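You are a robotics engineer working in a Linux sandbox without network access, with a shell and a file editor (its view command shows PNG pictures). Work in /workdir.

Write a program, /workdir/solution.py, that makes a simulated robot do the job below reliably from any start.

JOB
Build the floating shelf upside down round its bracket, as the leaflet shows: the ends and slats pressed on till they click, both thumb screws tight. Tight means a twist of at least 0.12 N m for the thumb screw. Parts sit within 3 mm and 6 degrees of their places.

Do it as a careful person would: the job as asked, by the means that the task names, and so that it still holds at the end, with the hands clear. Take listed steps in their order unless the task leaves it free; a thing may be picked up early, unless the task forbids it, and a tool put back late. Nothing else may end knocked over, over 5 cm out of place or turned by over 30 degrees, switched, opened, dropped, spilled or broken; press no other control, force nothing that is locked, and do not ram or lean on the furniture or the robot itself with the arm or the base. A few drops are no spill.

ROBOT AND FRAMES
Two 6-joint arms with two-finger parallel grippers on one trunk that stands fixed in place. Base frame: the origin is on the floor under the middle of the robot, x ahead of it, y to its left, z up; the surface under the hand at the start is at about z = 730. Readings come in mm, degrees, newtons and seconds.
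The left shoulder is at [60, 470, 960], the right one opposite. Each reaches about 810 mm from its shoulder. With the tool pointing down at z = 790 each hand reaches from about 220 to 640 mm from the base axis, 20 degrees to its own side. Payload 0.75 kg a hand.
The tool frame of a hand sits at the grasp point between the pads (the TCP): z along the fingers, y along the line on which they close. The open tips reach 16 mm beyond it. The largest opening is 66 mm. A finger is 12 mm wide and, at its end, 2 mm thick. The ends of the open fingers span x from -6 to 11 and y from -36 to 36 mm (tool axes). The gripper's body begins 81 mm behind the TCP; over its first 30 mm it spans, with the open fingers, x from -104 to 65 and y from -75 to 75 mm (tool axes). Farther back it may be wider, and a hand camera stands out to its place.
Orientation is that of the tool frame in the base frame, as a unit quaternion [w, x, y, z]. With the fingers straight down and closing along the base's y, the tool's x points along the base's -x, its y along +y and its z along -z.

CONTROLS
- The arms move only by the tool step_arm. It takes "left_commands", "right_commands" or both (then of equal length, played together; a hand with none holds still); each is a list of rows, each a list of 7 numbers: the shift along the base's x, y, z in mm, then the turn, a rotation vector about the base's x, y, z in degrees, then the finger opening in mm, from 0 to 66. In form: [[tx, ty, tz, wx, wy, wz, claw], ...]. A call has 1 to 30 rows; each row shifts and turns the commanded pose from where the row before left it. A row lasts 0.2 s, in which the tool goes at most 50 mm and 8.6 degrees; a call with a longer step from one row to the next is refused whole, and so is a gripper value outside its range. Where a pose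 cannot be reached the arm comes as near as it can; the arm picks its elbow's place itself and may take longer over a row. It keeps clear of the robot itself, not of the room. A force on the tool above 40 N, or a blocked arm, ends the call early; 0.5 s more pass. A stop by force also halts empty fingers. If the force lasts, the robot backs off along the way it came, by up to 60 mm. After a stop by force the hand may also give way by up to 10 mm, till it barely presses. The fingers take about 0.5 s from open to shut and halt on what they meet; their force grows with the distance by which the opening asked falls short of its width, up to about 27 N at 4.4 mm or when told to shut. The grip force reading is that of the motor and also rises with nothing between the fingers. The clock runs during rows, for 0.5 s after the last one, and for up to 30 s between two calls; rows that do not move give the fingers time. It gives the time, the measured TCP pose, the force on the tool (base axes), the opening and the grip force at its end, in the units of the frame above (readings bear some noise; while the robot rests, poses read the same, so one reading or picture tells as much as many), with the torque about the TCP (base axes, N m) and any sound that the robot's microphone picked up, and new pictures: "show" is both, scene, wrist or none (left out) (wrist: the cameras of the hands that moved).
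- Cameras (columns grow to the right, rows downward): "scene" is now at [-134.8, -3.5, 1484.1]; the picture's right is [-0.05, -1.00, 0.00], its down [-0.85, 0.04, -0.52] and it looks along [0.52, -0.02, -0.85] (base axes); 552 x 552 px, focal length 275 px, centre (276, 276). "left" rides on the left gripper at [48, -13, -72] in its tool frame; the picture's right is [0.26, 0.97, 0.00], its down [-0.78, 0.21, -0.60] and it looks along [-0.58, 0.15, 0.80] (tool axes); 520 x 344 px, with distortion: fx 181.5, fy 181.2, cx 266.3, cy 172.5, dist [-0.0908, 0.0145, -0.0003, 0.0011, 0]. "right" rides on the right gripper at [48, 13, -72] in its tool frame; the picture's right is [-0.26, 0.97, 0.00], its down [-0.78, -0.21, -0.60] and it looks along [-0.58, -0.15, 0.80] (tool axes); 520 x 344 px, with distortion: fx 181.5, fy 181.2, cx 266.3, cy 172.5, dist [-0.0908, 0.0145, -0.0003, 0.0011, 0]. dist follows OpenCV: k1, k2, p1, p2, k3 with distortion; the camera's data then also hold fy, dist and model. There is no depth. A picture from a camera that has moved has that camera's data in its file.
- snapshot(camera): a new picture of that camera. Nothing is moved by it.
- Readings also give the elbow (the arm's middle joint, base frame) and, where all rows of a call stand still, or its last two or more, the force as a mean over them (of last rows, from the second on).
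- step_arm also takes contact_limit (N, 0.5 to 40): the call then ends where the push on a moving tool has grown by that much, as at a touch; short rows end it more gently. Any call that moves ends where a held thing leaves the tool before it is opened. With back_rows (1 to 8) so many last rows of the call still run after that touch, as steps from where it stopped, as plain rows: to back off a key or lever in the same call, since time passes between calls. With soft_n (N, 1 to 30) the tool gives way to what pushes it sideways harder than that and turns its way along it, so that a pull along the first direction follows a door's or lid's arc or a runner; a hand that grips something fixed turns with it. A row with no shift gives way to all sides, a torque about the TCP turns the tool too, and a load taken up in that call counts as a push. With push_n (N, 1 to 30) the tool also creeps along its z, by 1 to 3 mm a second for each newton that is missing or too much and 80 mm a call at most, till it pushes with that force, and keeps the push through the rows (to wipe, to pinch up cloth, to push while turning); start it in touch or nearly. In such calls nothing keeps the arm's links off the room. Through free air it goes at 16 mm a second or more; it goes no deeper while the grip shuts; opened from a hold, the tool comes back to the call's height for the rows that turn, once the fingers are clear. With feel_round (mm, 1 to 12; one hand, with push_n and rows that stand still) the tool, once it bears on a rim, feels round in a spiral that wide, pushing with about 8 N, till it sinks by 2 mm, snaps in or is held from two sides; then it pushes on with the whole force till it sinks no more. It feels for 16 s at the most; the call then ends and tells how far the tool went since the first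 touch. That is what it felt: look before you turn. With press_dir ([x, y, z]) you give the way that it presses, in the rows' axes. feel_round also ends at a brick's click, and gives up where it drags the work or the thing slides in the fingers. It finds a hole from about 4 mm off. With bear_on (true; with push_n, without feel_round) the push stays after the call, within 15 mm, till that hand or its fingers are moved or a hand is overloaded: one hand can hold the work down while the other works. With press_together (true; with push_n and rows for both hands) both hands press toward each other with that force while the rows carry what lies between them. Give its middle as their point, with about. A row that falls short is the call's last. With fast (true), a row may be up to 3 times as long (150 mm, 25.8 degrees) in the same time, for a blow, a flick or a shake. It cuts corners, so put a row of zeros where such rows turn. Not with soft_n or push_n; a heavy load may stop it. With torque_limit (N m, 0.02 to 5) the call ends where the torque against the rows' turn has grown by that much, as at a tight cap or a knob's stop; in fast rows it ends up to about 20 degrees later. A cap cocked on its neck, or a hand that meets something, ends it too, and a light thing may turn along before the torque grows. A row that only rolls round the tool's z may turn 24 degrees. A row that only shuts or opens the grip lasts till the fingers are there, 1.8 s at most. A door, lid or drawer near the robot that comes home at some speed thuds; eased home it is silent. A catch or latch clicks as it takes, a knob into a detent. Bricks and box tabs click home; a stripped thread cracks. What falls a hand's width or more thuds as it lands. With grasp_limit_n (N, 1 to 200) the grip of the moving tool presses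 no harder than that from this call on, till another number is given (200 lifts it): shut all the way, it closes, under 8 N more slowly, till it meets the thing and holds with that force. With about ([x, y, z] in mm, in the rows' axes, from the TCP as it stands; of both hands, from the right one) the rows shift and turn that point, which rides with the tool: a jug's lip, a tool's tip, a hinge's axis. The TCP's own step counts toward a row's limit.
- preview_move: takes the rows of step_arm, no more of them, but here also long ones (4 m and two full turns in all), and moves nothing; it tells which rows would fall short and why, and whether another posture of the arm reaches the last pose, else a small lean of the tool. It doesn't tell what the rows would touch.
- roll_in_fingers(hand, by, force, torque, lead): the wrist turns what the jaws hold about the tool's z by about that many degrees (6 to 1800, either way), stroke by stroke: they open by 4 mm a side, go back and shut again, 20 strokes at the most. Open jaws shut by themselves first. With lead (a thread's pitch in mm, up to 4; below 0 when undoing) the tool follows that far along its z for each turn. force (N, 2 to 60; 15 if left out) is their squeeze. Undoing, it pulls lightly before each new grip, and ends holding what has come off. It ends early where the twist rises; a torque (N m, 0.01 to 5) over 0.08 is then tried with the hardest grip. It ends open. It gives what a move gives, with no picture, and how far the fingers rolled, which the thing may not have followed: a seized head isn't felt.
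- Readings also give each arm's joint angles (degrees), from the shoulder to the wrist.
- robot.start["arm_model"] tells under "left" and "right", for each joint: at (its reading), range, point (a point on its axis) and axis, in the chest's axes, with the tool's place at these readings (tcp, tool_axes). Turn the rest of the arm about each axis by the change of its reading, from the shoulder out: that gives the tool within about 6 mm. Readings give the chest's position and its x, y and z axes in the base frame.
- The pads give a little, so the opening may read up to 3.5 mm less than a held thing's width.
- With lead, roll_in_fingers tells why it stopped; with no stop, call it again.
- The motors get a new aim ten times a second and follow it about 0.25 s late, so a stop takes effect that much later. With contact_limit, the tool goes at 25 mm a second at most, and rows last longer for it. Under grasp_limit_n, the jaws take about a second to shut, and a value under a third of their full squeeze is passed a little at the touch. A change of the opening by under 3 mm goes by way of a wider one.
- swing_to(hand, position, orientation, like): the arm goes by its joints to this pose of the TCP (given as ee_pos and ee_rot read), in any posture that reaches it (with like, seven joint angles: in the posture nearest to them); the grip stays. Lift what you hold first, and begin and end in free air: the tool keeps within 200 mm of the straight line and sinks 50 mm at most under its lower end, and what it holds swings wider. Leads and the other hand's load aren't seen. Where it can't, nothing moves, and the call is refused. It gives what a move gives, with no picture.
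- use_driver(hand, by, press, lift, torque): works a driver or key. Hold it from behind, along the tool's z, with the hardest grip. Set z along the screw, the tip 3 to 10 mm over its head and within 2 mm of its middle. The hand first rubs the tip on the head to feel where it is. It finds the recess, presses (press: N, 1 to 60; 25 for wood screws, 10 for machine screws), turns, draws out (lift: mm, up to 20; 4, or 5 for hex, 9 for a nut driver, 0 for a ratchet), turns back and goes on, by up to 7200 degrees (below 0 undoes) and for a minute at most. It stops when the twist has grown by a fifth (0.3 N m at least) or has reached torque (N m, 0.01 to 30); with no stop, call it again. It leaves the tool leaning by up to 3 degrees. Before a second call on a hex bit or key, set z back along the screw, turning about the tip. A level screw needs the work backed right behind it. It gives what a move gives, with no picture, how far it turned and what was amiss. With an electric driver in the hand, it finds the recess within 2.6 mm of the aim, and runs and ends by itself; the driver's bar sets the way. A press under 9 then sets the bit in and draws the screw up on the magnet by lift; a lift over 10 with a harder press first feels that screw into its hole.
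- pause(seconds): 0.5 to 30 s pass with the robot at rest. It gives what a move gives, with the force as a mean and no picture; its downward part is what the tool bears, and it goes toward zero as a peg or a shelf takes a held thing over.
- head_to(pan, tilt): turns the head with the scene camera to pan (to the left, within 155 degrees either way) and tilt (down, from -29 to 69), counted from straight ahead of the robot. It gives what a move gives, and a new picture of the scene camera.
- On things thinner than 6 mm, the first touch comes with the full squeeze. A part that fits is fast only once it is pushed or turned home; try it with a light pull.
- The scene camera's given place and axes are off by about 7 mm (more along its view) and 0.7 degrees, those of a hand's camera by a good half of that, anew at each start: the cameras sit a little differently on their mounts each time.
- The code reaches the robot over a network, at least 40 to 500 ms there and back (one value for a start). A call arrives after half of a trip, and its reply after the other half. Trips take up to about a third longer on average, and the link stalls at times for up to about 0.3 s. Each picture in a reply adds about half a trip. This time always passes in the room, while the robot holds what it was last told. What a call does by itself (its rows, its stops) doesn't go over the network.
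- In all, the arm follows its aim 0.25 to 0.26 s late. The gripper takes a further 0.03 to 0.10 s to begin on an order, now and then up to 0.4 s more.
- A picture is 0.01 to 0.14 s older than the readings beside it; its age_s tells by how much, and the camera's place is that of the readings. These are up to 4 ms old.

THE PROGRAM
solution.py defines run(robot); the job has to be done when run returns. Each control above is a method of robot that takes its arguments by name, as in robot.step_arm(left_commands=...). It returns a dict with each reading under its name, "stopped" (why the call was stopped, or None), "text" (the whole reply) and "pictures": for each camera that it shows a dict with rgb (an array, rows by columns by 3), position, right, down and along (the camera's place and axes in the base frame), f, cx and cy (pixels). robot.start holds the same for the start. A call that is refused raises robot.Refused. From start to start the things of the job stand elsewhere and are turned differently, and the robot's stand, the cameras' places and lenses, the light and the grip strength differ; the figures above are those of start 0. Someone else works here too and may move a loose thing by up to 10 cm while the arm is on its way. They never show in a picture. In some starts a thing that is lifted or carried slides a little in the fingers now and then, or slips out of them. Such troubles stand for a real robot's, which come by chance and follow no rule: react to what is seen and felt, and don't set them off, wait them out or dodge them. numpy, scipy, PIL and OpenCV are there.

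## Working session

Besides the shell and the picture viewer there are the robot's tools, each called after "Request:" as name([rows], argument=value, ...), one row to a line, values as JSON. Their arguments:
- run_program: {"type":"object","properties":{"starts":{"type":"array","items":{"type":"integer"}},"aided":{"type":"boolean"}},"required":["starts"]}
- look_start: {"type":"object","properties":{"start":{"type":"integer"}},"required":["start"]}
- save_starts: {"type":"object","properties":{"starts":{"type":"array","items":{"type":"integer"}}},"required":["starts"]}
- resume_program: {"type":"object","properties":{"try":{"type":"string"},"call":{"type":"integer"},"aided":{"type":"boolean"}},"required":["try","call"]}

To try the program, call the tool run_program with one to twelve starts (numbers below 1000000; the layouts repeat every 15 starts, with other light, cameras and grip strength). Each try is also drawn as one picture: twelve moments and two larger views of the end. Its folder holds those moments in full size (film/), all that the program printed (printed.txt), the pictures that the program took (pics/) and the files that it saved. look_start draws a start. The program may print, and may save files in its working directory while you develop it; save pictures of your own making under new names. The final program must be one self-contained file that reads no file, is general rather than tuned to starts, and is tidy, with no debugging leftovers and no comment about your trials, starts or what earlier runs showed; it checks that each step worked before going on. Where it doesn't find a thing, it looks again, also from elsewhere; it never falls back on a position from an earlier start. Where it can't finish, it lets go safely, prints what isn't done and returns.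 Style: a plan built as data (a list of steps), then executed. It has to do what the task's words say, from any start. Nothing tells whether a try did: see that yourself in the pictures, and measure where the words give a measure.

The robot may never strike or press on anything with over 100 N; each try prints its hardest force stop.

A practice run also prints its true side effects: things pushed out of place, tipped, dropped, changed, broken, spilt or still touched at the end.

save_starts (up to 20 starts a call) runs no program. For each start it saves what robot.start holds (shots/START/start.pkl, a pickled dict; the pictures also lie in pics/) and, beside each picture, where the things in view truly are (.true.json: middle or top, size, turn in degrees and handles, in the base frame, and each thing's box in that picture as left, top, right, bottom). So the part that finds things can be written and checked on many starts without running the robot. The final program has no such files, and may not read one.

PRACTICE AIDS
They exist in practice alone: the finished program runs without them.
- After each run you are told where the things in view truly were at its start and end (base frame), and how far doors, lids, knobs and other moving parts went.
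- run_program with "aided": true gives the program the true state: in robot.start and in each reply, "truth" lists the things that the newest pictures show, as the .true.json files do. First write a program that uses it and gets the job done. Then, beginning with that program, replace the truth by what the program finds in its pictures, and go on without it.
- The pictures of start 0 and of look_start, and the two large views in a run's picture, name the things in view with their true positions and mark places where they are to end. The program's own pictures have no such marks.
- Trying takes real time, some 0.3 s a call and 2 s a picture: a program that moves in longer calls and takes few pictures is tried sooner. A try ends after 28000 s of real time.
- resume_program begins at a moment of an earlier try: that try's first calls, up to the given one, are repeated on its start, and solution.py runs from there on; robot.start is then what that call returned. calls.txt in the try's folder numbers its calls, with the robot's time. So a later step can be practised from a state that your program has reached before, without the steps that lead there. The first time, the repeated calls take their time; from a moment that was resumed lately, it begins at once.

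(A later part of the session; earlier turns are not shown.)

```bash
cd /workdir; cat src/h_planning*
```

```text
# ---------------------------------------------------------------- grasps, reach and room

LEAFLET_X = 262.0
TRUNK = Shape([(-300, 183, -900, 900, 762, 832)] + [(-100, 175, y - 100, y + 100, 832, 1000) for y in (-470, 470)])


def finger_points():
    """Points on a finger's skin, in the finger's own axes."""
    points = []
    for back in (0, 2, 4, 7, 10, 14, 19, 25, 32, 40, 49, 59):
        for share in np.linspace(0, 1, 4 + back // 10):
            x = -1.5 - 0.36 * back + share * (10 + 0.56 * back)
            outer = 2 + (0.22 + 0.22 * share) * back
            points += [(x, 16.3 - back, out) for out in np.linspace(0.08 * back, outer, 2 + back // 14)]
    return np.array(points)


def box_points(box, spacing):
    ticks = [np.linspace(low, high, int((high - low) / spacing) + 2) for low, high in zip(box[::2], box[1::2])]
    points = np.array(list(itertools.product(*ticks)))
    return points[(np.isclose(points, box[::2]) | np.isclose(points, box[1::2])).any(1)]


FINGER_POINTS = finger_points()
HAND_BOXES = [(-104, 62, -25, 25, -136, -100), (-20, 18, -75, 75, -115, -73), (18, 66, -30, 30, -100, -62)]
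HAND_POINTS = np.concatenate([box_points(box, 14) for box in HAND_BOXES])
HAND_SHAPE = Shape([(-104, 65, -75, 75, -125, -81), (30, 68, -34, 34, -81, -62)])
HAND_ZONE = Shape([np.add(box, (-12, 12) * 3) for box in (*HAND_BOXES, (-20, 20, -35, 35, -75, 16))])
IN_THE_AIR = np.array([pose(matrix, (380, 0, 950)) for matrix in Rotation.random(2500, random_state=0).as_matrix()])
STAND_OFF, CAMERA = 130.0, (48, 0, -72)
BRUSHING = 20.0


def hand_points(opening):
    return np.concatenate([carry(finger_pose(side, opening), FINGER_POINTS) for side in (-1, 1)] + [HAND_POINTS])


OPEN_HAND = hand_points(FULL_OPENING)


class Grasp:
    """A pose of the tool in a part's axes, the width that it holds, and how unwelcome it is."""

    def __init__(self, place, width, cost, droop=0.0, within=2.0, steady=True):
        self.pose, self.width, self.cost, self.droop, self.within, self.steady = place, width, cost, droop, within, steady


def grasps(closing, width, spots, approach, angles, **traits):
    """Grasps at some spots (x, y, z, cost), coming from a fan of directions round the closing axis."""
    result = []
    for (*spot, cost), angle, side in itertools.product(spots, angles, (1, -1)):
        along = rotation_of(closing * angle) @ approach
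        axes = np.stack([np.cross(closing * side, along), closing * side, along], 1)
        result.append(Grasp(pose(axes, spot) @ inverse(PINCH), width, cost + (angle / 30) ** 2, **traits))
    return result


def flat_grasps(shape, closing, width, spots, angles):
    """Grasps at some spots (x, z, cost) of a part that lies on either side."""
    return [grasp for side in (1, -1) for grasp in grasps(
        closing, width, [(x, side * (deep - shape.high[1]), z, cost + deep / 4) for x, z, cost in spots for deep in (8, 10)],
        -side * Y, angles)]


def knob_grasps(closing):
    """Grasps of a screw's knob. Those cost more in which the knob hides the shank from the hand's camera."""
    result = grasps(closing, 22.4, [(0, 0, 27.5, 0), (0, 0, 30, 1), (0, 0, 24.5, 2)], -Z, fan(15, 28, 38, 48))
    for grasp in result:
        aside = np.degrees(np.arccos(unit(carry(grasp.pose, CAMERA))[2]))
        grasp.cost += np.interp(aside, (24, 33), (2.5, 0))
    return result


def fan(*angles):
    return [0, *(side * angle for angle in angles for side in (-1, 1))]


FAN, FLAT_FAN = fan(10, 18, 25, 30, 35), fan(12, 24, 34)
GRASPS = {
    RIB: grasps(Y, 12, [(x, 0, z, z > 25) for x in (-19, 19) for z in (22, 28)] + [(-36, 0, 24, 3), (36, 0, 24, 3)], -Z, FAN)
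    + flat_grasps(RIB, Z, 37, [(x, 18.5, abs(x) / 40) for x in (-26, -14, 14, 26)], FLAT_FAN)
    + flat_grasps(RIB, X, 41.5, [(x, z, 1) for x in (-27.25, 27.25) for z in (32, 35)], FLAT_FAN),
    END: grasps(Y, 14, [(x, 0, z, z > 20) for x in (-22, 22) for z in (18, 24)] + [(-42, 0, 20, 3), (42, 0, 20, 3)], -Z, FAN)
    + flat_grasps(END, Z, 32, [(x, 16, 0) for x in (-14, 14)], FLAT_FAN),
    SPAR: grasps(Y, 12, [(x, 0, z, abs(x) / 30 + (z > 20)) for x in (-85, -30, 30, 85) for z in (18, 24)], -Z, FAN)
    + flat_grasps(SPAR, Z, 32, [(x, 16, abs(x) / 40) for x in (-85, -30, 30, 85)], FLAT_FAN)
    + flat_grasps(SPAR, X, 46.8, [(x, z, 3) for x in (-30, 30) for z in (3, 7)], FLAT_FAN),
    BRACKET: grasps(X, 4, [(-48, y, 17, abs(y) / 15) for y in (-20, 20)], -Z, FAN, droop=0.6),
    SLAT: grasps(Y, 55, [(x, 0, 8.5, abs(x) / 20) for x in (-30, 0, 30)], -Z, FAN[:5], droop=0.3, within=1.2)
    + grasps(Y, 55, [(x, 0, 7.5, abs(x) / 10) for x in (-90, -60, 60, 90)], -Z, FAN[:5], droop=0.3, within=1.2, steady=False)
    + flat_grasps(SLAT, Z, 6, [(x, 3, 0) for x in (-60, 60)], FLAT_FAN),
    SCREW: [grasp for closing in ring(0, 0, 0, 1, 24)[:12]
            for grasp in knob_grasps(closing) + grasps(closing, 5, [(0, 0, 9, 0)], Z, fan(18, 33, 48, 68, 90))],
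    PANEL: grasps(X, 8, [(56, y, 36, abs(y) / 100) for y in range(-150, 151, 50)], -Z, FAN)
    + grasps(Y, 47.3, [(x, y, z, 2) for x in (-36, 0) for y in (-30, 30) for z in (12.5, 13.8)], -Z, FAN),
}
GRASPS[DRILLED] = GRASPS[SLAT]


def alike(shape, place):
    """The poses in which a shape looks the same as in this one."""
    return [place @ turn(Z, angle) for angle in range(0, 360, {SCREW: 30, BRACKET: 360}.get(shape, 180))]


def strain(arm, tool):
    """How near a pose, or each of a stack, is to the limits of an arm: infinite beyond them."""
    joints = arm.joints_for(tool)
    cost = (np.maximum(75 - joints[..., 2], 0) / 22) ** 2 + (np.maximum(40 - joints[..., 4], 0) / 15) ** 2
    return np.where(((joints > EASY_LOW) & (joints < EASY_HIGH)).all(-1), cost, np.inf)


def room(bench, points, *apart):
    """How far some points stay from the table, the robot, the leaflet and the things on the bench."""
    result = min(points[:, 2].min() - TABLE_Z, TRUNK.clearance(carry(inverse(bench.trunk), points)).min())
    if bench.board.found:
        result = min(result, LEAFLET_X - carry(inverse(bench.board.pose), points)[:, 0].max())
    points = points[points[:, 2] < TABLE_Z + 130]
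    for body in bench.bodies if len(points) else ():
        if body not in apart and not isinstance(getattr(body, "on", None), Arm):
            result = min(result, body.shape.clearance(carry(inverse(body.pose), points)).min())
    return result


def off_trunk(bench, tool):
    """How far a hand that comes down to a pose stays from the robot, which takes its fingers to be open."""
    points = carry(inverse(bench.trunk) @ tool, OPEN_HAND)
    return min(TRUNK.clearance(points + height * (Z - 0.1 * X)).min() for height in (0, 30, 65))


def opening_for(bench, tool, width, body, *apart):
    """The opening that leaves the most room between the fingers, a body and all else, and that room."""
    choices = []
    for opening in np.unique(np.minimum(width + np.array([5, 8, 11, 15]), FULL_OPENING)):
        points = carry(tool, hand_points(opening))
        own = body.shape.clearance(carry(inverse(body.pose), points)).min()
        choices.append((opening, min(room(bench, points, *apart), own) if own > 0.3 else -9))
    return max(choices, key=lambda choice: np.ceil(2 * choice[1]) + choice[0] / 100)


class Stop:
    """A pose at which a part is to be taken or left, and what each grasp costs each arm there."""

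    def __init__(self, bench, part, place, seat=False, lift=0.0):
        self.bench, self.part, self.place, self.lift, self.rooms = bench, part, place, lift, {}
        self.apart = [part]
        self.tools = place @ np.array([grasp.pose for grasp in GRASPS[part.shape]])
        self.costs = np.array([strain(arm, self.tools) * (1 if seat else 0.5) for arm in bench.arms])
        self.costs += [BRUSHING * (seat and not grasp.steady) for grasp in GRASPS[part.shape]]
        self.costs[:, tilt(self.tools) < 127] = np.inf
        for leg in bench.failed_legs:
            if leg.start.part.shape is part.shape:
                unlike = norm((self.tools - place @ leg.grasp.pose)[:, :3, :3].reshape(-1, 9))
                self.costs[bench.arms.index(leg.arm)] += 0.5 * np.exp(-(unlike / 0.4) ** 2)

    def extra(self, _, index):
        """What a grasp costs besides, for lack of room. As a last resort a finger may brush something."""
        if index not in self.rooms:
            width = GRASPS[self.part.shape][index].width
            tool = moved(self.tools[index], Z * self.lift)
            body = Body(self.part.shape, [Link(moved(self.place, Z * self.lift))])
            clear = off_trunk(self.bench, tool)
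            shut = room(self.bench, carry(tool, hand_points(width)), *self.apart)
            free = min(clear, shut, opening_for(self.bench, tool, width, body, *self.apart)[1]) if clear > 0.3 else -9
            self.rooms[index] = np.inf if free < -2.5 else 2 / free if free > 0.3 else BRUSHING + 4 * (0.3 - free)
        return self.rooms[index]

    def brushes(self, grasp):
        return self.extra(None, GRASPS[self.part.shape].index(grasp)) >= BRUSHING


def hands_apart(still, width, moving, opening):
    """How far a hand that comes to a pose along its fingers stays from one that holds still."""
    points = np.concatenate([carry(inverse(still) @ moving @ shift(z=-back), hand_points(opening)) for back in (0, 25)])
    fingers = min(FINGER.clearance(carry(inverse(finger_pose(side, width)), points)).min() for side in (-1, 1))
    return min(fingers, HAND_SHAPE.clearance(points).min() - 18)


class Passing:
    """Stands for a stop at which one hand takes a part that it then passes to the other, turned over."""

    def __init__(self, stop):
        self.stop, self.bench, self.part, self.place, self.ways = stop, stop.bench, stop.part, stop.place, {}
        self.givers = [list(itertools.islice(ranked(stop, side), 12)) for side in (1, 0)]
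        self.costs = np.array([np.full(len(stop.tools), givers[0][0] + 4 if givers else np.inf) for givers in self.givers])

    def extra(self, side, index):
        if (side, index) not in self.ways:
            taker, taken, best = self.bench.arms[side], GRASPS[self.part.shape][index], (np.inf,)
            for cost, given in self.givers[side]:
                cost -= self.givers[side][0][0]
                if cost < best[0] and given.pose[:3, 2] @ taken.pose[:3, 2] < 0.1:
                    apart = min(hands_apart(a.pose, a.width, b.pose, b.width + 16) for a, b in ((given, taken), (taken, given)))
                    if apart > 4 and cost + 12 / apart < best[0]:
                        awkward, place = meeting_place((taker.other, given), (taker, taken))
                        best = min(best, (cost + 12 / apart + awkward, given, place), key=lambda way: way[0])
            self.ways[side, index] = best
        return self.ways[side, index][0]


def meeting_place(*holds):
    """The cost and the pose of a part in the air where both arms hold it most easily, each from its side."""
    middle = np.mean([(grasp.pose @ PINCH)[:3, 3] for _, grasp in holds], 0)
    places, costs = IN_THE_AIR @ shift(*-middle), 0
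    for arm, grasp in holds:
        tools = places @ grasp.pose
        costs = costs + 0.5 * strain(arm, tools) + 0.1 * strain(arm, tools @ shift(z=-STAND_OFF))
        costs = costs + 2 * (1 + tools[:, 1, 2] * SIDES[arm.hand]) + (abs(arm.joints_for(tools)[:, 3]) / 120) ** 4
    best = np.nan_to_num(costs, nan=np.inf, posinf=np.inf).argmin()
    return np.nan_to_num(costs[best], nan=np.inf, posinf=np.inf), places[best]


def ranked(stop, side):
    """The grasps that an arm can use at a stop, each with its cost, roughly the best first."""
    choices = GRASPS[stop.part.shape]
    costs = stop.costs[side] + [grasp.cost for grasp in choices]
    usable = [k for k in np.argsort(costs)[:np.isfinite(costs).sum()] if np.isfinite(stop.extra(side, k))]
    return sorted(((costs[k] + stop.extra(side, k), choices[k]) for k in usable), key=lambda choice: choice[0])


Leg = collections.namedtuple("Leg", "cost arm grasp start goal", defaults=(None,) * 4)


def cheapest(legs):
    return min(legs, key=lambda leg: leg.cost, default=Leg(np.inf))


def best_leg(start, goal, limit=np.inf):
    """The best arm and grasp with which to carry a part from one stop to another."""
    choices = GRASPS[start.part.shape]
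    costs, best = start.costs + goal.costs + [grasp.cost for grasp in choices], Leg(np.inf)
    for side, index in zip(*np.unravel_index(np.argsort(costs, None), costs.shape)):
        cost = costs[side, index]
        if cost >= min(best.cost, limit):
            break
        for stop in (start, goal):
            cost += stop.extra(side, index) if cost < min(best.cost, limit) else 0
        if cost < min(best.cost, limit):
            best = Leg(cost, start.bench.arms[side], choices[index], start, goal)
    return best


Hole = collections.namedtuple("Hole", "base place depth")


def holes(bench):
    """The holes of the block and the bushes of the seated slat in which no screw stands."""
    slats = [part for part in bench.parts if part.shape is DRILLED and part.fast]
    every = [Hole(bench.panel, slat.link.value @ shift(x, 0, 6), THREAD_START) for slat in slats for x in ARMS]
    every += [Hole(bench.block, shift(*at), BLOCK_DEPTH) for at in BLOCK_HOLES]
    screws = [part for part in bench.parts if part.shape is SCREW and not isinstance(part.on, Arm)]
    return [hole for hole in every if all(norm((standing_in(hole) - part.pose)[:2, 3]) > 18 for part in screws)]


def standing_in(hole):
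    return hole.base.pose @ hole.place @ shift(z=-hole.depth)


def resting_places(bench, part):
    """Upright poses in which a part may be left: a screw in a hole, and the bracket on its rail."""
    board = bench.board.pose
    if part.shape is SCREW:
        return np.array([place for hole in holes(bench) for place in alike(SCREW, standing_in(hole))]).reshape(-1, 4, 4)
    if part.shape is BRACKET:
        return board @ np.array([shift(x, y) for x in (-104, -98) for y in range(-45, 46, 9)])
    headings = np.array([turn(Z, angle) for angle in range(0, 360, 15)])
    places = np.array([shift(x, y) for x in range(-160, 161, 16) for y in range(-384, 385, 16)])[:, None] @ headings
    reach = abs(places[..., :2, :2] @ part.shape.corners[:, :2].T + places[..., :2, 3:]).max(-1)
    return board @ places[(reach < (172, 397)).all(-1)]


def free_spots(bench, part, keep_out):
    """Poses in which a part may be left with room round it, each with a cost for being tight."""
    places, upright = resting_places(bench, part), part.shape not in (SCREW, BRACKET)
    places = places[bench.random.permutation(len(places))[:8000]]
    rim = box_points((*np.c_[part.shape.low, part.shape.high][:2].ravel(), 4, 16), 14) if upright else part.shape.points[::3]
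    points = places[:, None, :3, 3] + rim @ places[:, :3, :3].transpose(0, 2, 1)
    obstacles = [other for other in bench.parts if other is not part and (part.shape is not SCREW or other in bench.loose())]
    obstacles += keep_out + [Body(Shape(RAILS), bench.board.chain), bench.block] * upright
    free = np.full(len(places), 60.0)
    for body in obstacles:
        free = np.minimum(free, body.shape.clearance(carry(inverse(body.pose), points.reshape(-1, 3))).reshape(-1, len(rim)).min(1))
    return [(25 / left, place) for left, place in zip(free, places) if left > (7 if upright else 1.5)]


def best_detour(start, keep_out, onward=()):
    """The best leg to a free spot. Its cost includes that of going on from there to one of some stops."""
    bench, part, options = start.bench, start.part, []
    own = np.array([grasp.cost for grasp in GRASPS[part.shape]])
    for cost, place in free_spots(bench, part, keep_out)[:1200]:
        stop, cost = Stop(bench, part, place), cost + norm(place[:3, 3] - start.place[:3, 3]) / 300
        later = min(((stop.costs + goal.costs + own).min() for goal in onward), default=0)
        options.append((cost + later + (start.costs + stop.costs + own).min(), cost, stop))
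    best = Leg(np.inf)
    for tried, (least, cost, stop) in enumerate(sorted(options, key=lambda option: option[0])):
        if least >= best.cost - 0.5 or (tried > 50 and best.arm) or tried > 400:
            break
        leg = best_leg(start, stop, best.cost - cost)
        if leg.arm:
            cost += leg.cost
            cost += cheapest(best_leg(stop, goal, best.cost - cost) for goal in onward).cost if onward else 0
            best = cheapest([best, leg._replace(cost=cost)])
    return best


def travel(bench, arm, target, within=4.0):
    """Takes an arm through free air to a pose, in the lowest arc that clears everything."""
    goal = arm.joints_for(target)
    if np.isnan(goal).any():
        raise Trouble(f"the {arm.hand} arm does not reach")
    points = hand_points(max(arm.width, arm.opening))[::3]
    if arm.held:
        points = np.r_[points, carry(arm.held.link.value, arm.held.shape.points[::4])]
    least = min(room(bench, carry(arm.pose, points)) - 2, room(bench, carry(target, points)) - 2, 18)
    shares = np.linspace(0, 1, 61)[:, None]
    for rise in (0, 3, 6, 10, 15, 22):
        along = ((shares - 0.12) / 0.76).clip(0, 1) if rise else shares
        arc = np.minimum(np.minimum(shares, 1 - shares) / 0.12, 1)
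        path = arm.joints + (goal - arm.joints) * along - arc * (0, rise, 0, 0, -rise, 0)
        tools = [arm.true_pose(joints) for joints in path]
        if room(bench, np.concatenate([carry(tool, points) for tool in tools[2:-2:2]])) > least:
            break
    steps = np.array([gap(a, b) for a, b in zip(tools, tools[1:])])
    way = np.r_[0, np.cumsum(np.maximum(norm(steps[:, :3]) / (30 if arm.held else 42), norm(steps[:, 3:]) / 8))]
    count = int(way[-1] + 2)
    ticks = np.interp(np.arange(1, count + 1), [0, 1, count - 1, count], [0, 0.5, count - 1.5, count - 1])
    rows = np.array([np.interp(ticks * way[-1] / (count - 1), way, column) for column in path.T]).T
    arm.follow(list(rows), rest=1)
    arm.go(target, within)


def park(bench, arm):
    place = shift(270, 500 * SIDES[arm.hand], 960) @ DOWN
    if arm.miss(place) > 60:
        travel(bench, arm, place, 30)
```

```bash
cd /workdir; cat src/i1_finding*
```

```text
# ---------------------------------------------------------------- finding things anywhere on the bench

BINS, NEAREST_X, OTHER_KIT_Y = 12, 212.0, -462.0
SCREW_LEANS = [UPRIGHT, HEADLONG] + [turn(Z, way) @ turn(Y, lean) for lean in (20, 42, 66, 94, 120)
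                                     for way in range(0, 360, 45)]
SURVEYED = (-250, 260, -440, 470, 0, 0)
DIRECTIONS = np.float32(IN_THE_AIR[:300, :3, 2])
KNOB, BRASS = np.array([0, 0, 25.5]), np.float32([-0.8, 1.8, -1])
SHADES = {RIB: (0.85, 9), SPAR: (0.85, 9), END: (0, 0.65), SLAT: (0, 0.8), DRILLED: (0, 0.8)}


def resting(shape, face, level=0.0):
    """The pose of a shape that rests on a face, with its middle over the origin."""
    points = carry(face, shape.corners)
    low, high = points.min(0), points.max(0)
    return shift(*-(low + high)[:2] / 2, level - low[2]) @ face


def upright_enough(shape, places):
    """The flat and wide parts are not taken to lie on their backs."""
    return tilt(places) < (181 if shape in (RIB, SPAR, END) else 105)


def evenly(owners, count):
    """Picks some of the points on a shape's edges, a long edge counting for little more than a short one."""
    worth = np.cumsum(1 / (1 + np.bincount(owners)[owners] * EDGE_STEP / (2 * EDGE_WORTH)))
    return np.searchsorted(worth, (np.arange(count) + 0.5) * worth[-1] / count)


@functools.cache
def probes(shape):
    """Points on a shape's edges, the steps along those edges, and which are seen from each direction."""
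    chosen = evenly(shape.owners, 80)
    seen = [~shape.hides(3000 * way, shape.points[chosen]) for way in DIRECTIONS]
    return np.float32(shape.points[chosen]), np.float32(shape.steps[chosen]), np.array(seen)


def top_marks(shape, place, count=56):
    """Points on a shape's upper level edges, and the headings of those edges."""
    points, steps = carry(place, shape.points), shape.steps @ place[:3, :3].T
    eye = carry(inverse(place), place[:3, 3] + (1, 2, 5000))
    keep = (abs(steps[:, 2]) < 0.3) & ~shape.hides(eye, carry(inverse(place), points + Z), 0.5)
    chosen = np.flatnonzero(keep)[evenly(shape.owners[keep], count)]
    return points[chosen], np.degrees(np.arctan2(steps[chosen, 1], steps[chosen, 0]))


def stray_edges(view):
    """Which pixels are free of the fingers, and the edges in them that no known body accounts for."""
    free = np.ones(view.rgb.shape[:2], np.uint8)
    for finger in view.fingers:
        for hull in FINGER.hulls:
            outline_pixels = cv2.convexHull(view.pixels(carry(finger.pose, hull)).clip(-2000, 2000).astype(np.int32))
            cv2.fillConvexPoly(free, outline_pixels, 0)
    free = cv2.erode(free, np.ones((7, 7), np.uint8))
    along_x, along_y, scale = view.slopes
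    slopes = np.stack([along_x, along_y], -1) * scale[..., None, None]
    edges = cv2.Canny(*np.int16(1000 * np.moveaxis(slopes, -1, 0)), 12, 24, L2gradient=True) * free
    for marks in gather([view], None, 1, 3):
        for pixel in marks.pixels.round().astype(int):
            cv2.circle(edges, tuple(pixel), 2, 0, -1)
    rows, columns = np.nonzero(edges)
    slopes, pixels = slopes[rows, columns], np.c_[columns, rows]
    normals = unit(slopes[np.arange(len(slopes)), norm(slopes).argmax(1)])
    contrast = (slopes ** 2).sum((1, 2))
    return free, view.rays(pixels), view.rays(pixels + normals[:, ::-1] * (-1, 1)), contrast / (contrast + 0.045 ** 2)


def edge_cells(here, near, strength, size):
    """A grid that holds, for each heading, the edges that run from some places toward places near them."""
    cells, found = here.round().astype(int), np.zeros((*size, BINS), np.float32)
    inside = ((cells >= 0) & (cells < size)).all(1)
    headings = np.arctan2(*(near - here).T[::-1])[inside] / np.pi * BINS
    for rounded in (np.floor, np.ceil):
        np.maximum.at(found, (*cells[inside].T, rounded(headings).astype(int) % BINS), strength[inside])
    return cv2.dilate(found, np.ones((3, 3), np.uint8))


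def against_clutter(cells):
    """By how many percent the edges of a grid stand out from those round them, with the heading first."""
    percent = 100 * cv2.GaussianBlur(cells, (0, 0), 0.7) - 70 * cv2.blur(cells, (15, 15))
    return np.ascontiguousarray(np.moveaxis(percent.round(), 2, 0), np.int8)


class Traces:
    """The stray edges of a view, on a picture without distortion."""

    SIZE, LENS = np.array([700, 460]), np.array([[180, 0, 350], [0, 180, 230], [0, 0, 1.0]])

    def __init__(self, view, rays, beside, strength):
        self.eye, self.lens = view.pose[:3, 3], self.LENS @ view.pose[:3, :3].T
        here, near = ((r @ self.lens.T)[:, :2] / (r @ self.lens[2])[:, None] for r in (rays, beside))
        self.field = against_clutter(edge_cells(here, near, strength, self.SIZE))
        self.field[:, [0, -1]] = self.field[:, :, [0, -1]] = 0
        canvas = np.zeros(self.SIZE[::-1], np.uint8)
        canvas[tuple(here[strength > 0.15].round().clip(0, self.SIZE - 1).astype(int).T[::-1])] = 1
        ends = cv2.HoughLinesP(canvas, 1, np.radians(0.5), 15, minLineLength=20, maxLineGap=5)
        ends = np.zeros((0, 2, 2)) if ends is None else ends.reshape(-1, 2, 2)
        self.segments = np.dstack([ends, np.ones((len(ends), 2))]) @ np.linalg.inv(self.lens).T

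    def score(self, points, steps):
        """How strongly an edge runs along each step, at each point."""
        (x, y, z), (dx, dy, dz) = (np.moveaxis(np.float32(a) @ np.float32(self.lens.T), -1, 0)
                                   for a in (points - np.float32(self.eye), steps))
        x, y = x / np.maximum(z, 1), y / np.maximum(z, 1)
        ways = (np.arctan2(dy - y * dz, dx - x * dz) * (BINS / np.pi) + (BINS + 0.5)).astype(np.int32) % BINS
        x, y = ((a + 0.5).clip(0, size - 1).astype(np.int32) for a, size in zip((x, y), self.SIZE))
        return self.field[ways, x, y] * np.float32(0.01)


class Chart:
    """What some views show, laid out on level planes over an area (x0, x1, y0, y1)."""

    def __init__(self, views, area, step):
        self.views, self.step, self.layers = views, step, {}
        self.grid = np.stack(np.meshgrid(np.arange(*area[:2], step), np.arange(*area[2:], step), indexing="ij"), -1)
        self.edges = [stray_edges(view) for view in views]

    def lay_out(self, view, image, z):
        points = carry(inverse(view.pose), np.dstack([self.grid, np.full(self.grid.shape[:2], z)]))
        pixels = np.where(points[..., 2:] > 0.3 * norm(points)[..., None], view.project(points), -9)
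        return cv2.remap(image.astype(np.float32), pixels.astype(np.float32), None, cv2.INTER_LINEAR)

    def worth(self, z):
        """How much each view counts at each place: nothing behind the fingers, and little far away."""
        result = [self.lay_out(view, free, z) / (1 + (norm(self.grid - view.pose[:2, 3]) / (view.pose[2, 3] - z)) ** 4)
                  for view, (free, *_) in zip(self.views, self.edges)]
        return result / (sum(result) + 0.3 * np.max(result, 0) + 0.05)

    def weights(self):
        return self.worth(BOARD_Z + 20)

    def layer(self, z):
        """For each heading, how well the views agree that an edge runs at this height."""
        z = 3 * round(z / 3)
        if z not in self.layers:
            total = np.zeros((*self.grid.shape[:2], BINS), np.float32)
            for view, weight, (_, rays, beside, strength) in zip(self.views, self.weights, self.edges):
                eye = view.pose[:3, 3]
                here, near = [eye[:2] + r[:, :2] * (z - eye[2]) / np.minimum(r[:, 2:], -0.01) for r in (rays, beside)]
                here, near = (here - self.grid[0, 0]) / self.step, (near - self.grid[0, 0]) / self.step
                total += edge_cells(here, near, strength, total.shape[:2]) * weight[..., None]
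            self.layers[z] = against_clutter(total)
        return self.layers[z]

    def peaks(self, scores, count):
        tops = (scores == cv2.dilate(scores, np.ones((7, 7), np.uint8))) & (scores > 0)
        return [tuple(cell) for cell in np.argwhere(tops)[np.argsort(-scores[tops])[:count]]]

    def matches(self, shape, place, angles, allowed, count):
        """The best scores and poses for a shape that is turned about the vertical and shifted."""
        points, headings = top_marks(shape, place)
        layers, size = [self.layer(z) for z in points[:, 2]], np.array(allowed.shape)
        best, turned = np.zeros(size, np.int16), np.zeros(size)
        first, last = np.argwhere(allowed).min(0), np.argwhere(allowed).max(0) + 1
        for angle in angles:
            total = np.zeros(size, np.int16)
            offsets = (carry(turn(Z, angle), points)[:, :2] / self.step).round().astype(int)
            lows, highs = np.maximum(-offsets, first), np.minimum(size - offsets, last)
            ways = ((headings + angle) / 180 * BINS).round().astype(int) % BINS
            for layer, way, (i, j), (a, b), (c, d) in zip(layers, ways, offsets.tolist(), lows.tolist(), highs.tolist()):
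                if c > a and d > b:
                    total[a:c, b:d] += layer[way, a + i:c + i, b + j:d + j]
            turned[total > best] = angle
            np.maximum(best, total, out=best)
        best = np.float32(best * allowed / (100 * len(points)))
        return [(best[cell], shift(*self.grid[cell]) @ turn(Z, turned[cell]) @ place) for cell in self.peaks(best, count)]

    def traces(self):
        return [Traces(view, *edges[1:]) for view, edges in zip(self.views, self.edges)]

    def traces_near(self, point):
        return sorted(self.traces, key=lambda traces: norm(traces.eye - point))[:4]

    def lines(self):
        """The ends of the straight stray edges on which the views agree best, at any slope."""
        heights, shares, found = np.arange(TABLE_Z + 3, TABLE_Z + 110, 3), np.linspace(0, 1, 12)[:, None], []
        for own in self.traces:
            for rays in own.segments[(own.segments[..., 2] < -0.2 * norm(own.segments)).all(1)]:
                first, last = (own.eye + ray * ((heights - own.eye[2]) / ray[2])[:, None] for ray in rays)
                spans, middle = (last - first[:, None]).reshape(-1, 1, 3), (first[8] + last[8]) / 2
                if (middle[:2] > self.grid[0, 0]).all() and (middle[:2] < self.grid[-1, -1]).all():
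                    points = np.repeat(first, len(last), 0)[:, None] + spans * shares
                    scores = sum(other.score(points, spans).mean(1) for other in self.traces_near(middle) if other is not own)
                    scores *= abs(unit(spans[:, 0])[:, 2]) < 0.8
                    best = scores.argmax()
                    found.append((scores[best] * min(norm(spans[best, 0]), 90) ** 0.5, points[best, [0, -1]]))
        lines = []
        for _, ends in sorted(found, key=lambda line: -line[0]):
            if len(lines) < 80 and all(norm(np.cross(ends - a, unit(b - a))).max() > 4 for a, b in lines):
                lines.append(ends)
        return lines

    def rate(self, shape, places):
        """How well the stray edges bear out a shape in each of a stack of poses."""
        (points, steps, seen), axes = probes(shape), np.float32(places).transpose(0, 2, 1)
        points, steps, scores = points @ axes[:, :3, :3] + axes[:, None, 3, :3], steps @ axes[:, :3, :3], []
        for traces in self.traces_near(points[0].mean(0)):
            ways = np.einsum("nij,nj->ni", axes[:, :3, :3], np.float32(traces.eye) - axes[:, 3, :3])
            shown = seen[(ways @ DIRECTIONS.T).argmax(1)]
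            scores.append((traces.score(points, steps) * shown).sum(1) / (shown.sum(1) + 4))
        return (np.mean(scores, 0) - 0.3 * np.std(scores, 0)) * (points[..., 2].min(1) > TABLE_Z - 4)

    def tumbled(self, shape, lines, count):
        """The best scores and poses, at any tilt, for a shape that has a long edge along one of some lines."""
        random, found, axis = np.random.default_rng(0), [], np.eye(3)[np.argmax(shape.high - shape.low)]
        spots = shape.points[(norm(shape.edges[:, 1] - shape.edges[:, 0])[shape.owners] > 30) & (abs(shape.steps @ axis) > 1)]
        jolts = np.r_[np.where(axis, 4, 1.2), np.where(axis, 3, 200 / np.ptp(shape.corners @ axis))]
        for first, last in lines:
            senses = Rotation.concatenate([Rotation.align_vectors(way, axis)[0] for way in (last - first, first - last)])
            turns = senses[np.arange(10000) % 2] * Rotation.from_rotvec(np.outer(random.uniform(0, 2 * np.pi, 10000), axis))
            places = poses(turns, (first + last) / 2 - turns.apply(random.choice(spots, len(turns))))
            for size in (1.5, 1.5, 1, 1, 0.5):
                places = places[np.argsort(-self.rate(shape, places) * upright_enough(shape, places))[:30]]
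                steps = random.normal(size=(900, 6)) * jolts * size
                places = np.r_[places, np.repeat(places, 30, 0) @ poses(Rotation.from_rotvec(steps[:, 3:], True), steps[:, :3])]
            found.append((self.rate(shape, places[:1])[0], places[0]))
        return sorted(found, key=lambda match: -match[0])[:count]

    def brass(self, count):
        """The best scores and places for a brass knob."""
        heights, found = np.arange(TABLE_Z + 6, TABLE_Z + 80, 6), []
        tints = [np.log(cv2.GaussianBlur(view.rgb.astype(np.float32), (0, 0), 1) + 8) @ BRASS for view in self.views]
        for z in heights:
            total = 0
            for view, tint, weight in zip(self.views, tints, self.worth(z)):
                tint = cv2.GaussianBlur(self.lay_out(view, tint, z), (0, 0), 4 / self.step)
                spots = cv2.morphologyEx(tint, cv2.MORPH_TOPHAT, np.ones((int(34 / self.step) | 1,) * 2, np.uint8))
                round_it = np.zeros((int(44 / self.step) | 1,) * 2, np.uint8)
                cv2.circle(round_it, (len(round_it) // 2,) * 2, len(round_it) // 2, 1)
                total = total + weight * np.minimum(spots, tint - cv2.dilate(tint, round_it)).clip(0, 0.3)
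            found.append(total)
        best, level = np.max(found, 0).astype(np.float32), np.argmax(found, 0)
        best[level == len(heights) - 1] = 0
        return [(best[cell], np.r_[self.grid[cell], heights[level[cell]]]) for cell in self.peaks(best, count)]


def floor_under(bench, spots):
    """The height of the table, the board or the panel under each of some spots."""
    result = np.full(spots.shape[:-1], TABLE_Z)
    for body, top in ((bench.board, 0), (bench.panel, 10)):
        local = carry(inverse(body.pose), np.concatenate([spots, result[..., None]], -1))
        result[(abs(local[..., :2]) < body.shape.high[:2]).all(-1) & body.found] = BOARD_Z + top
    return result


def overlap(part, others):
    """The share of a part's outline that lies well inside other things. A screw may stand in a hole."""
    points = carry(part.pose, part.shape.points[part.shape.points[:, 2] > (20 if part.shape is SCREW else -1)])
    inside = [other.shape.clearance(carry(inverse(other.pose), points)) < -2.5 for other in others]
    near = [other.shape not in (BOARD, PANEL, BRACKET) and norm(other.middle - part.middle) < 12 for other in others]
    return max(np.any([points[:, 2] < TABLE_Z - 4, *inside], 0).mean(), any(near))


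def nearest_views(views, part, count=5):
    points = carry(part.pose, part.shape.points[::9]) * (1, 1, 0) + (part.middle[2] + 22) * Z
    seeing = [view for view in views if view.sees(points, border=12).mean() > 0.3]
    return sorted(seeing, key=lambda view: norm(view.pose[:3, 3] - part.middle))[:count]


def try_out(views, part, spread):
    """Fits a part that the views do not yet hold, and tells how well they bear it out."""
    views = [copy.copy(view) for view in views]
    for view in views:
        view.bodies = [*view.bodies, part]
    Fit(views, [part], {part.link: part.level_spread(*spread)}).seek(rounds=4, tries=400).refine()
    share, count = agreement(views, part)
    return share * count / (count + 8)


def wrong_shade(views, part):
    """By how much a part's upper side, against the whole picture, is too light or too dark for its kind."""
    top = max((carry(part.pose, hull) for hull in part.shape.hulls), key=lambda hull: np.ptp(hull, axis=0).max())
    points, ratios = (top + 2 * top.mean(0)) / 3, []
    for view in views:
        columns, rows = view.pixels(points).round().clip(0, view.size - 1).astype(int).T
        ratios.append(np.median(view.rgb[rows, columns].mean(1)) / np.percentile(view.rgb.mean(2), 70))
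    return abs(np.median(ratios) - np.clip(np.median(ratios), *SHADES.get(part.shape, (0, 9))))


def assembly(bench):
    """The shape of the panel with all that is seated on it."""
    placed = [(PANEL, np.eye(4))] + [(part.shape, part.link.value) for part in bench.kit if part.seat is not None]
    return Shape(lines=[edge for shape, place in placed for edge in carry(place, shape.edges)],
                 hulls=[carry(place, hull) for shape, place in placed for hull in shape.hulls])


def resting_guesses(bench, chart, kind):
    """Fitted poses in which a missing part may rest on a face, as parts, each with its score."""
    shape = assembly(bench) if kind is bench.panel else kind.shape
    count, floor, matches = len(bench.missing(kind.name)), floor_under(bench, chart.grid), []
    for face, level in RESTS[kind.shape]:
        allowed = (abs(floor - level) < (13 if level > BOARD_Z + 10 else 1)) & (chart.grid[..., 0] > NEAREST_X)
        if allowed.any():
            whole_turn = face is FLAT or kind.shape in (BRACKET, PANEL)
            angles = range(0, 360 if whole_turn else 180, 2 if np.ptp(shape.corners) > 200 else 4)
            matches += chart.matches(shape, resting(shape, face, level), angles, allowed, count + 2)
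    matches.sort(key=lambda match: -match[0])
    for match, place in matches[:2 * count + 2] + [(0.3, part.pose) for part in bench.missing(kind.name) if part.seen_before]:
        part = Part(kind.name, shape, place)
        if views := nearest_views(chart.views, part):
            at_rest, place, height = try_out(views, part, (2, 2)), part.pose, part.middle[2]
            free = try_out(views, part, (1, 1, 2.5, 3))
            if kind is bench.panel or free < at_rest + 0.1 or part.middle[2] < height + 4:
                part.put(place)
            score = (at_rest + free) / 2 + match - 0.4 - wrong_shade(views, part)
            NOTE('rest', kind.name, match, at_rest, free, score, part.middle, tilt(part.pose))
            yield score, part


def tumbled_guesses(bench, chart, kind):
    """Fitted poses at any tilt for a missing part, also with its outline the other way up."""
    shape, middle = kind.shape, (kind.shape.low + kind.shape.high) / 2
    lines = [ends for ends in chart.lines if (abs(carry(inverse(bench.board.pose), ends.mean(0)) + 25 * X) < (210, 430, 99)).all()]
    for _, place in chart.tumbled(shape, lines[:20], len(bench.missing(kind.name)) + 2):
        for face in (UPRIGHT, HEADLONG):
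            part = Part(kind.name, shape, place @ shift(*middle) @ face @ shift(*-middle))
            if upright_enough(shape, part.pose) and (views := nearest_views(chart.views, part)):
                try_out(views, part, (3, 1.5, 3, 2))
                score = try_out(views, part, (1, 1, 1, 1)) + 0.5 * chart.rate(shape, part.pose[None])[0] - 0.22
                NOTE('tumb', kind.name, _, score, part.middle, tilt(part.pose))
                yield score - wrong_shade(views, part) - 0.04 * (tilt(part.pose) > 120), part


def guesses(bench, chart, kind):
    """Where a missing part may be. One that was lost, or sought in vain before, may have tumbled."""
    found = list(resting_guesses(bench, chart, kind))
    if kind is not bench.panel and (kind.seen_before or bench.searches):
        found += tumbled_guesses(bench, chart, kind)
    return [(score + 0.1 * (kind.shape is DRILLED), part) for score, part in found]


def enough(bench):
    """The score at which a part counts as found. It is lower after searches in vain."""
    return max(0.5 - 0.04 * bench.searches, 0.38)


def chart_of(bench, views, area):
    """A chart of what the views show besides the things that are known."""
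    for view in views:
        view.bodies = [body for body in bench.bodies if not isinstance(body.on, Arm)] + view.fingers
    return Chart(views, area, 2.5)


def find_parts(bench, views, area):
    """Takes up the missing parts that the views show well, and gives names and places that are in doubt."""
    doubts = []
    for shapes in ((PANEL,), (BRACKET, DRILLED, SLAT, SPAR), (END, RIB)):
        kinds = {part.name: part for part in bench.missing() if part.shape in shapes}
        chart = chart_of(bench, views, area.clip(*surveyed_area(bench).reshape(2, 2).T.repeat(2, 1))) if kinds else None
        found = [guess for kind in kinds.values() for guess in guesses(bench, chart, kind)]
        for score, guess in sorted(found, key=lambda guess: -guess[0]):
            if bench.missing(guess.name) and overlap(guess, bench.bodies) < 0.1:
                if score > enough(bench) - 0.17 * (guess.name == "panel"):
                    bench.missing(guess.name)[0].put(guess.pose)
                    say('found', guess.name, score, guess.middle, tilt(guess.pose))
                elif score > 0.25:
                    doubts.append((guess.name, guess.middle))
    if bench.missing("thumb screw"):
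        doubts += [("thumb screw", knob) for knob in knobs(bench, chart_of(bench, views, area))[:6]]
    return doubts


def knobs(bench, chart):
    """The places of brass things that are neither a known screw nor a bush, the likeliest first."""
    known = [carry(part.pose, KNOB) for part in bench.parts if part.shape is SCREW]
    known += [carry(part.pose, (x, 0, 6)) for part in bench.parts if part.shape is DRILLED and not part.fast for x in ARMS]
    return [knob for tint, knob in chart.brass(12) if carry(inverse(bench.board.pose), knob)[1] > OTHER_KIT_Y
            and tint > 0.05 and all(norm((knob - place)[:2]) > 16 for place in known)]


def leaning_screws(bench, views, knob):
    """Fitted poses for a screw with its knob at a place, as parts, each with its score."""
    trials = [Part("thumb screw", SCREW, shift(*knob) @ lean @ shift(*-KNOB)) for lean in SCREW_LEANS]
    trials = [trial for trial in trials if carry(trial.pose, SCREW.corners)[:, 2].min() > TABLE_Z - 8]
    trials.sort(key=lambda trial: overlap(trial, bench.bodies) - try_out(views, trial, (2, 8, 2.5, 8)))
    return [(try_out(views, trial, (1, 4, 1.5, 4)) - overlap(trial, bench.bodies), trial) for trial in trials[:4]]


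def find_screw(bench, views, point):
    """Takes up a screw that some close views show near a point. A bush is of brass too, but no screw."""
    for knob in knobs(bench, chart_of(bench, views, around(point, 60)))[:1]:
        hole = next((hole for hole in holes(bench) if norm(standing_in(hole)[:2, 3] - knob[:2]) < 10), None)
        found = [] if hole and hole.base is bench.panel else leaning_screws(bench, views, knob)
        if hole:
            trial = Part("thumb screw", SCREW)
            trial.put(standing_in(hole), hole.base)
            found.append((try_out(views, trial, (1.5, 0, 2.5 if hole.base is bench.panel else 1)) + 0.06, trial))
        say('screw', knob, [(round(score, 2), int(tilt(trial.pose)), trial.on and trial.on.name) for score, trial in found])
        score, trial = max(found, key=lambda guess: guess[0], default=(0, None))
        if score > enough(bench):
            bench.missing("thumb screw")[0].put(trial.pose, trial.on)


def surveyed_area(bench):
    points = carry(bench.board.pose, corners(SURVEYED))
    return np.c_[points.min(0), points.max(0)][:2].ravel()


def around(point, reach):
    return np.add.outer(point[:2], (-reach, reach)).ravel()
```

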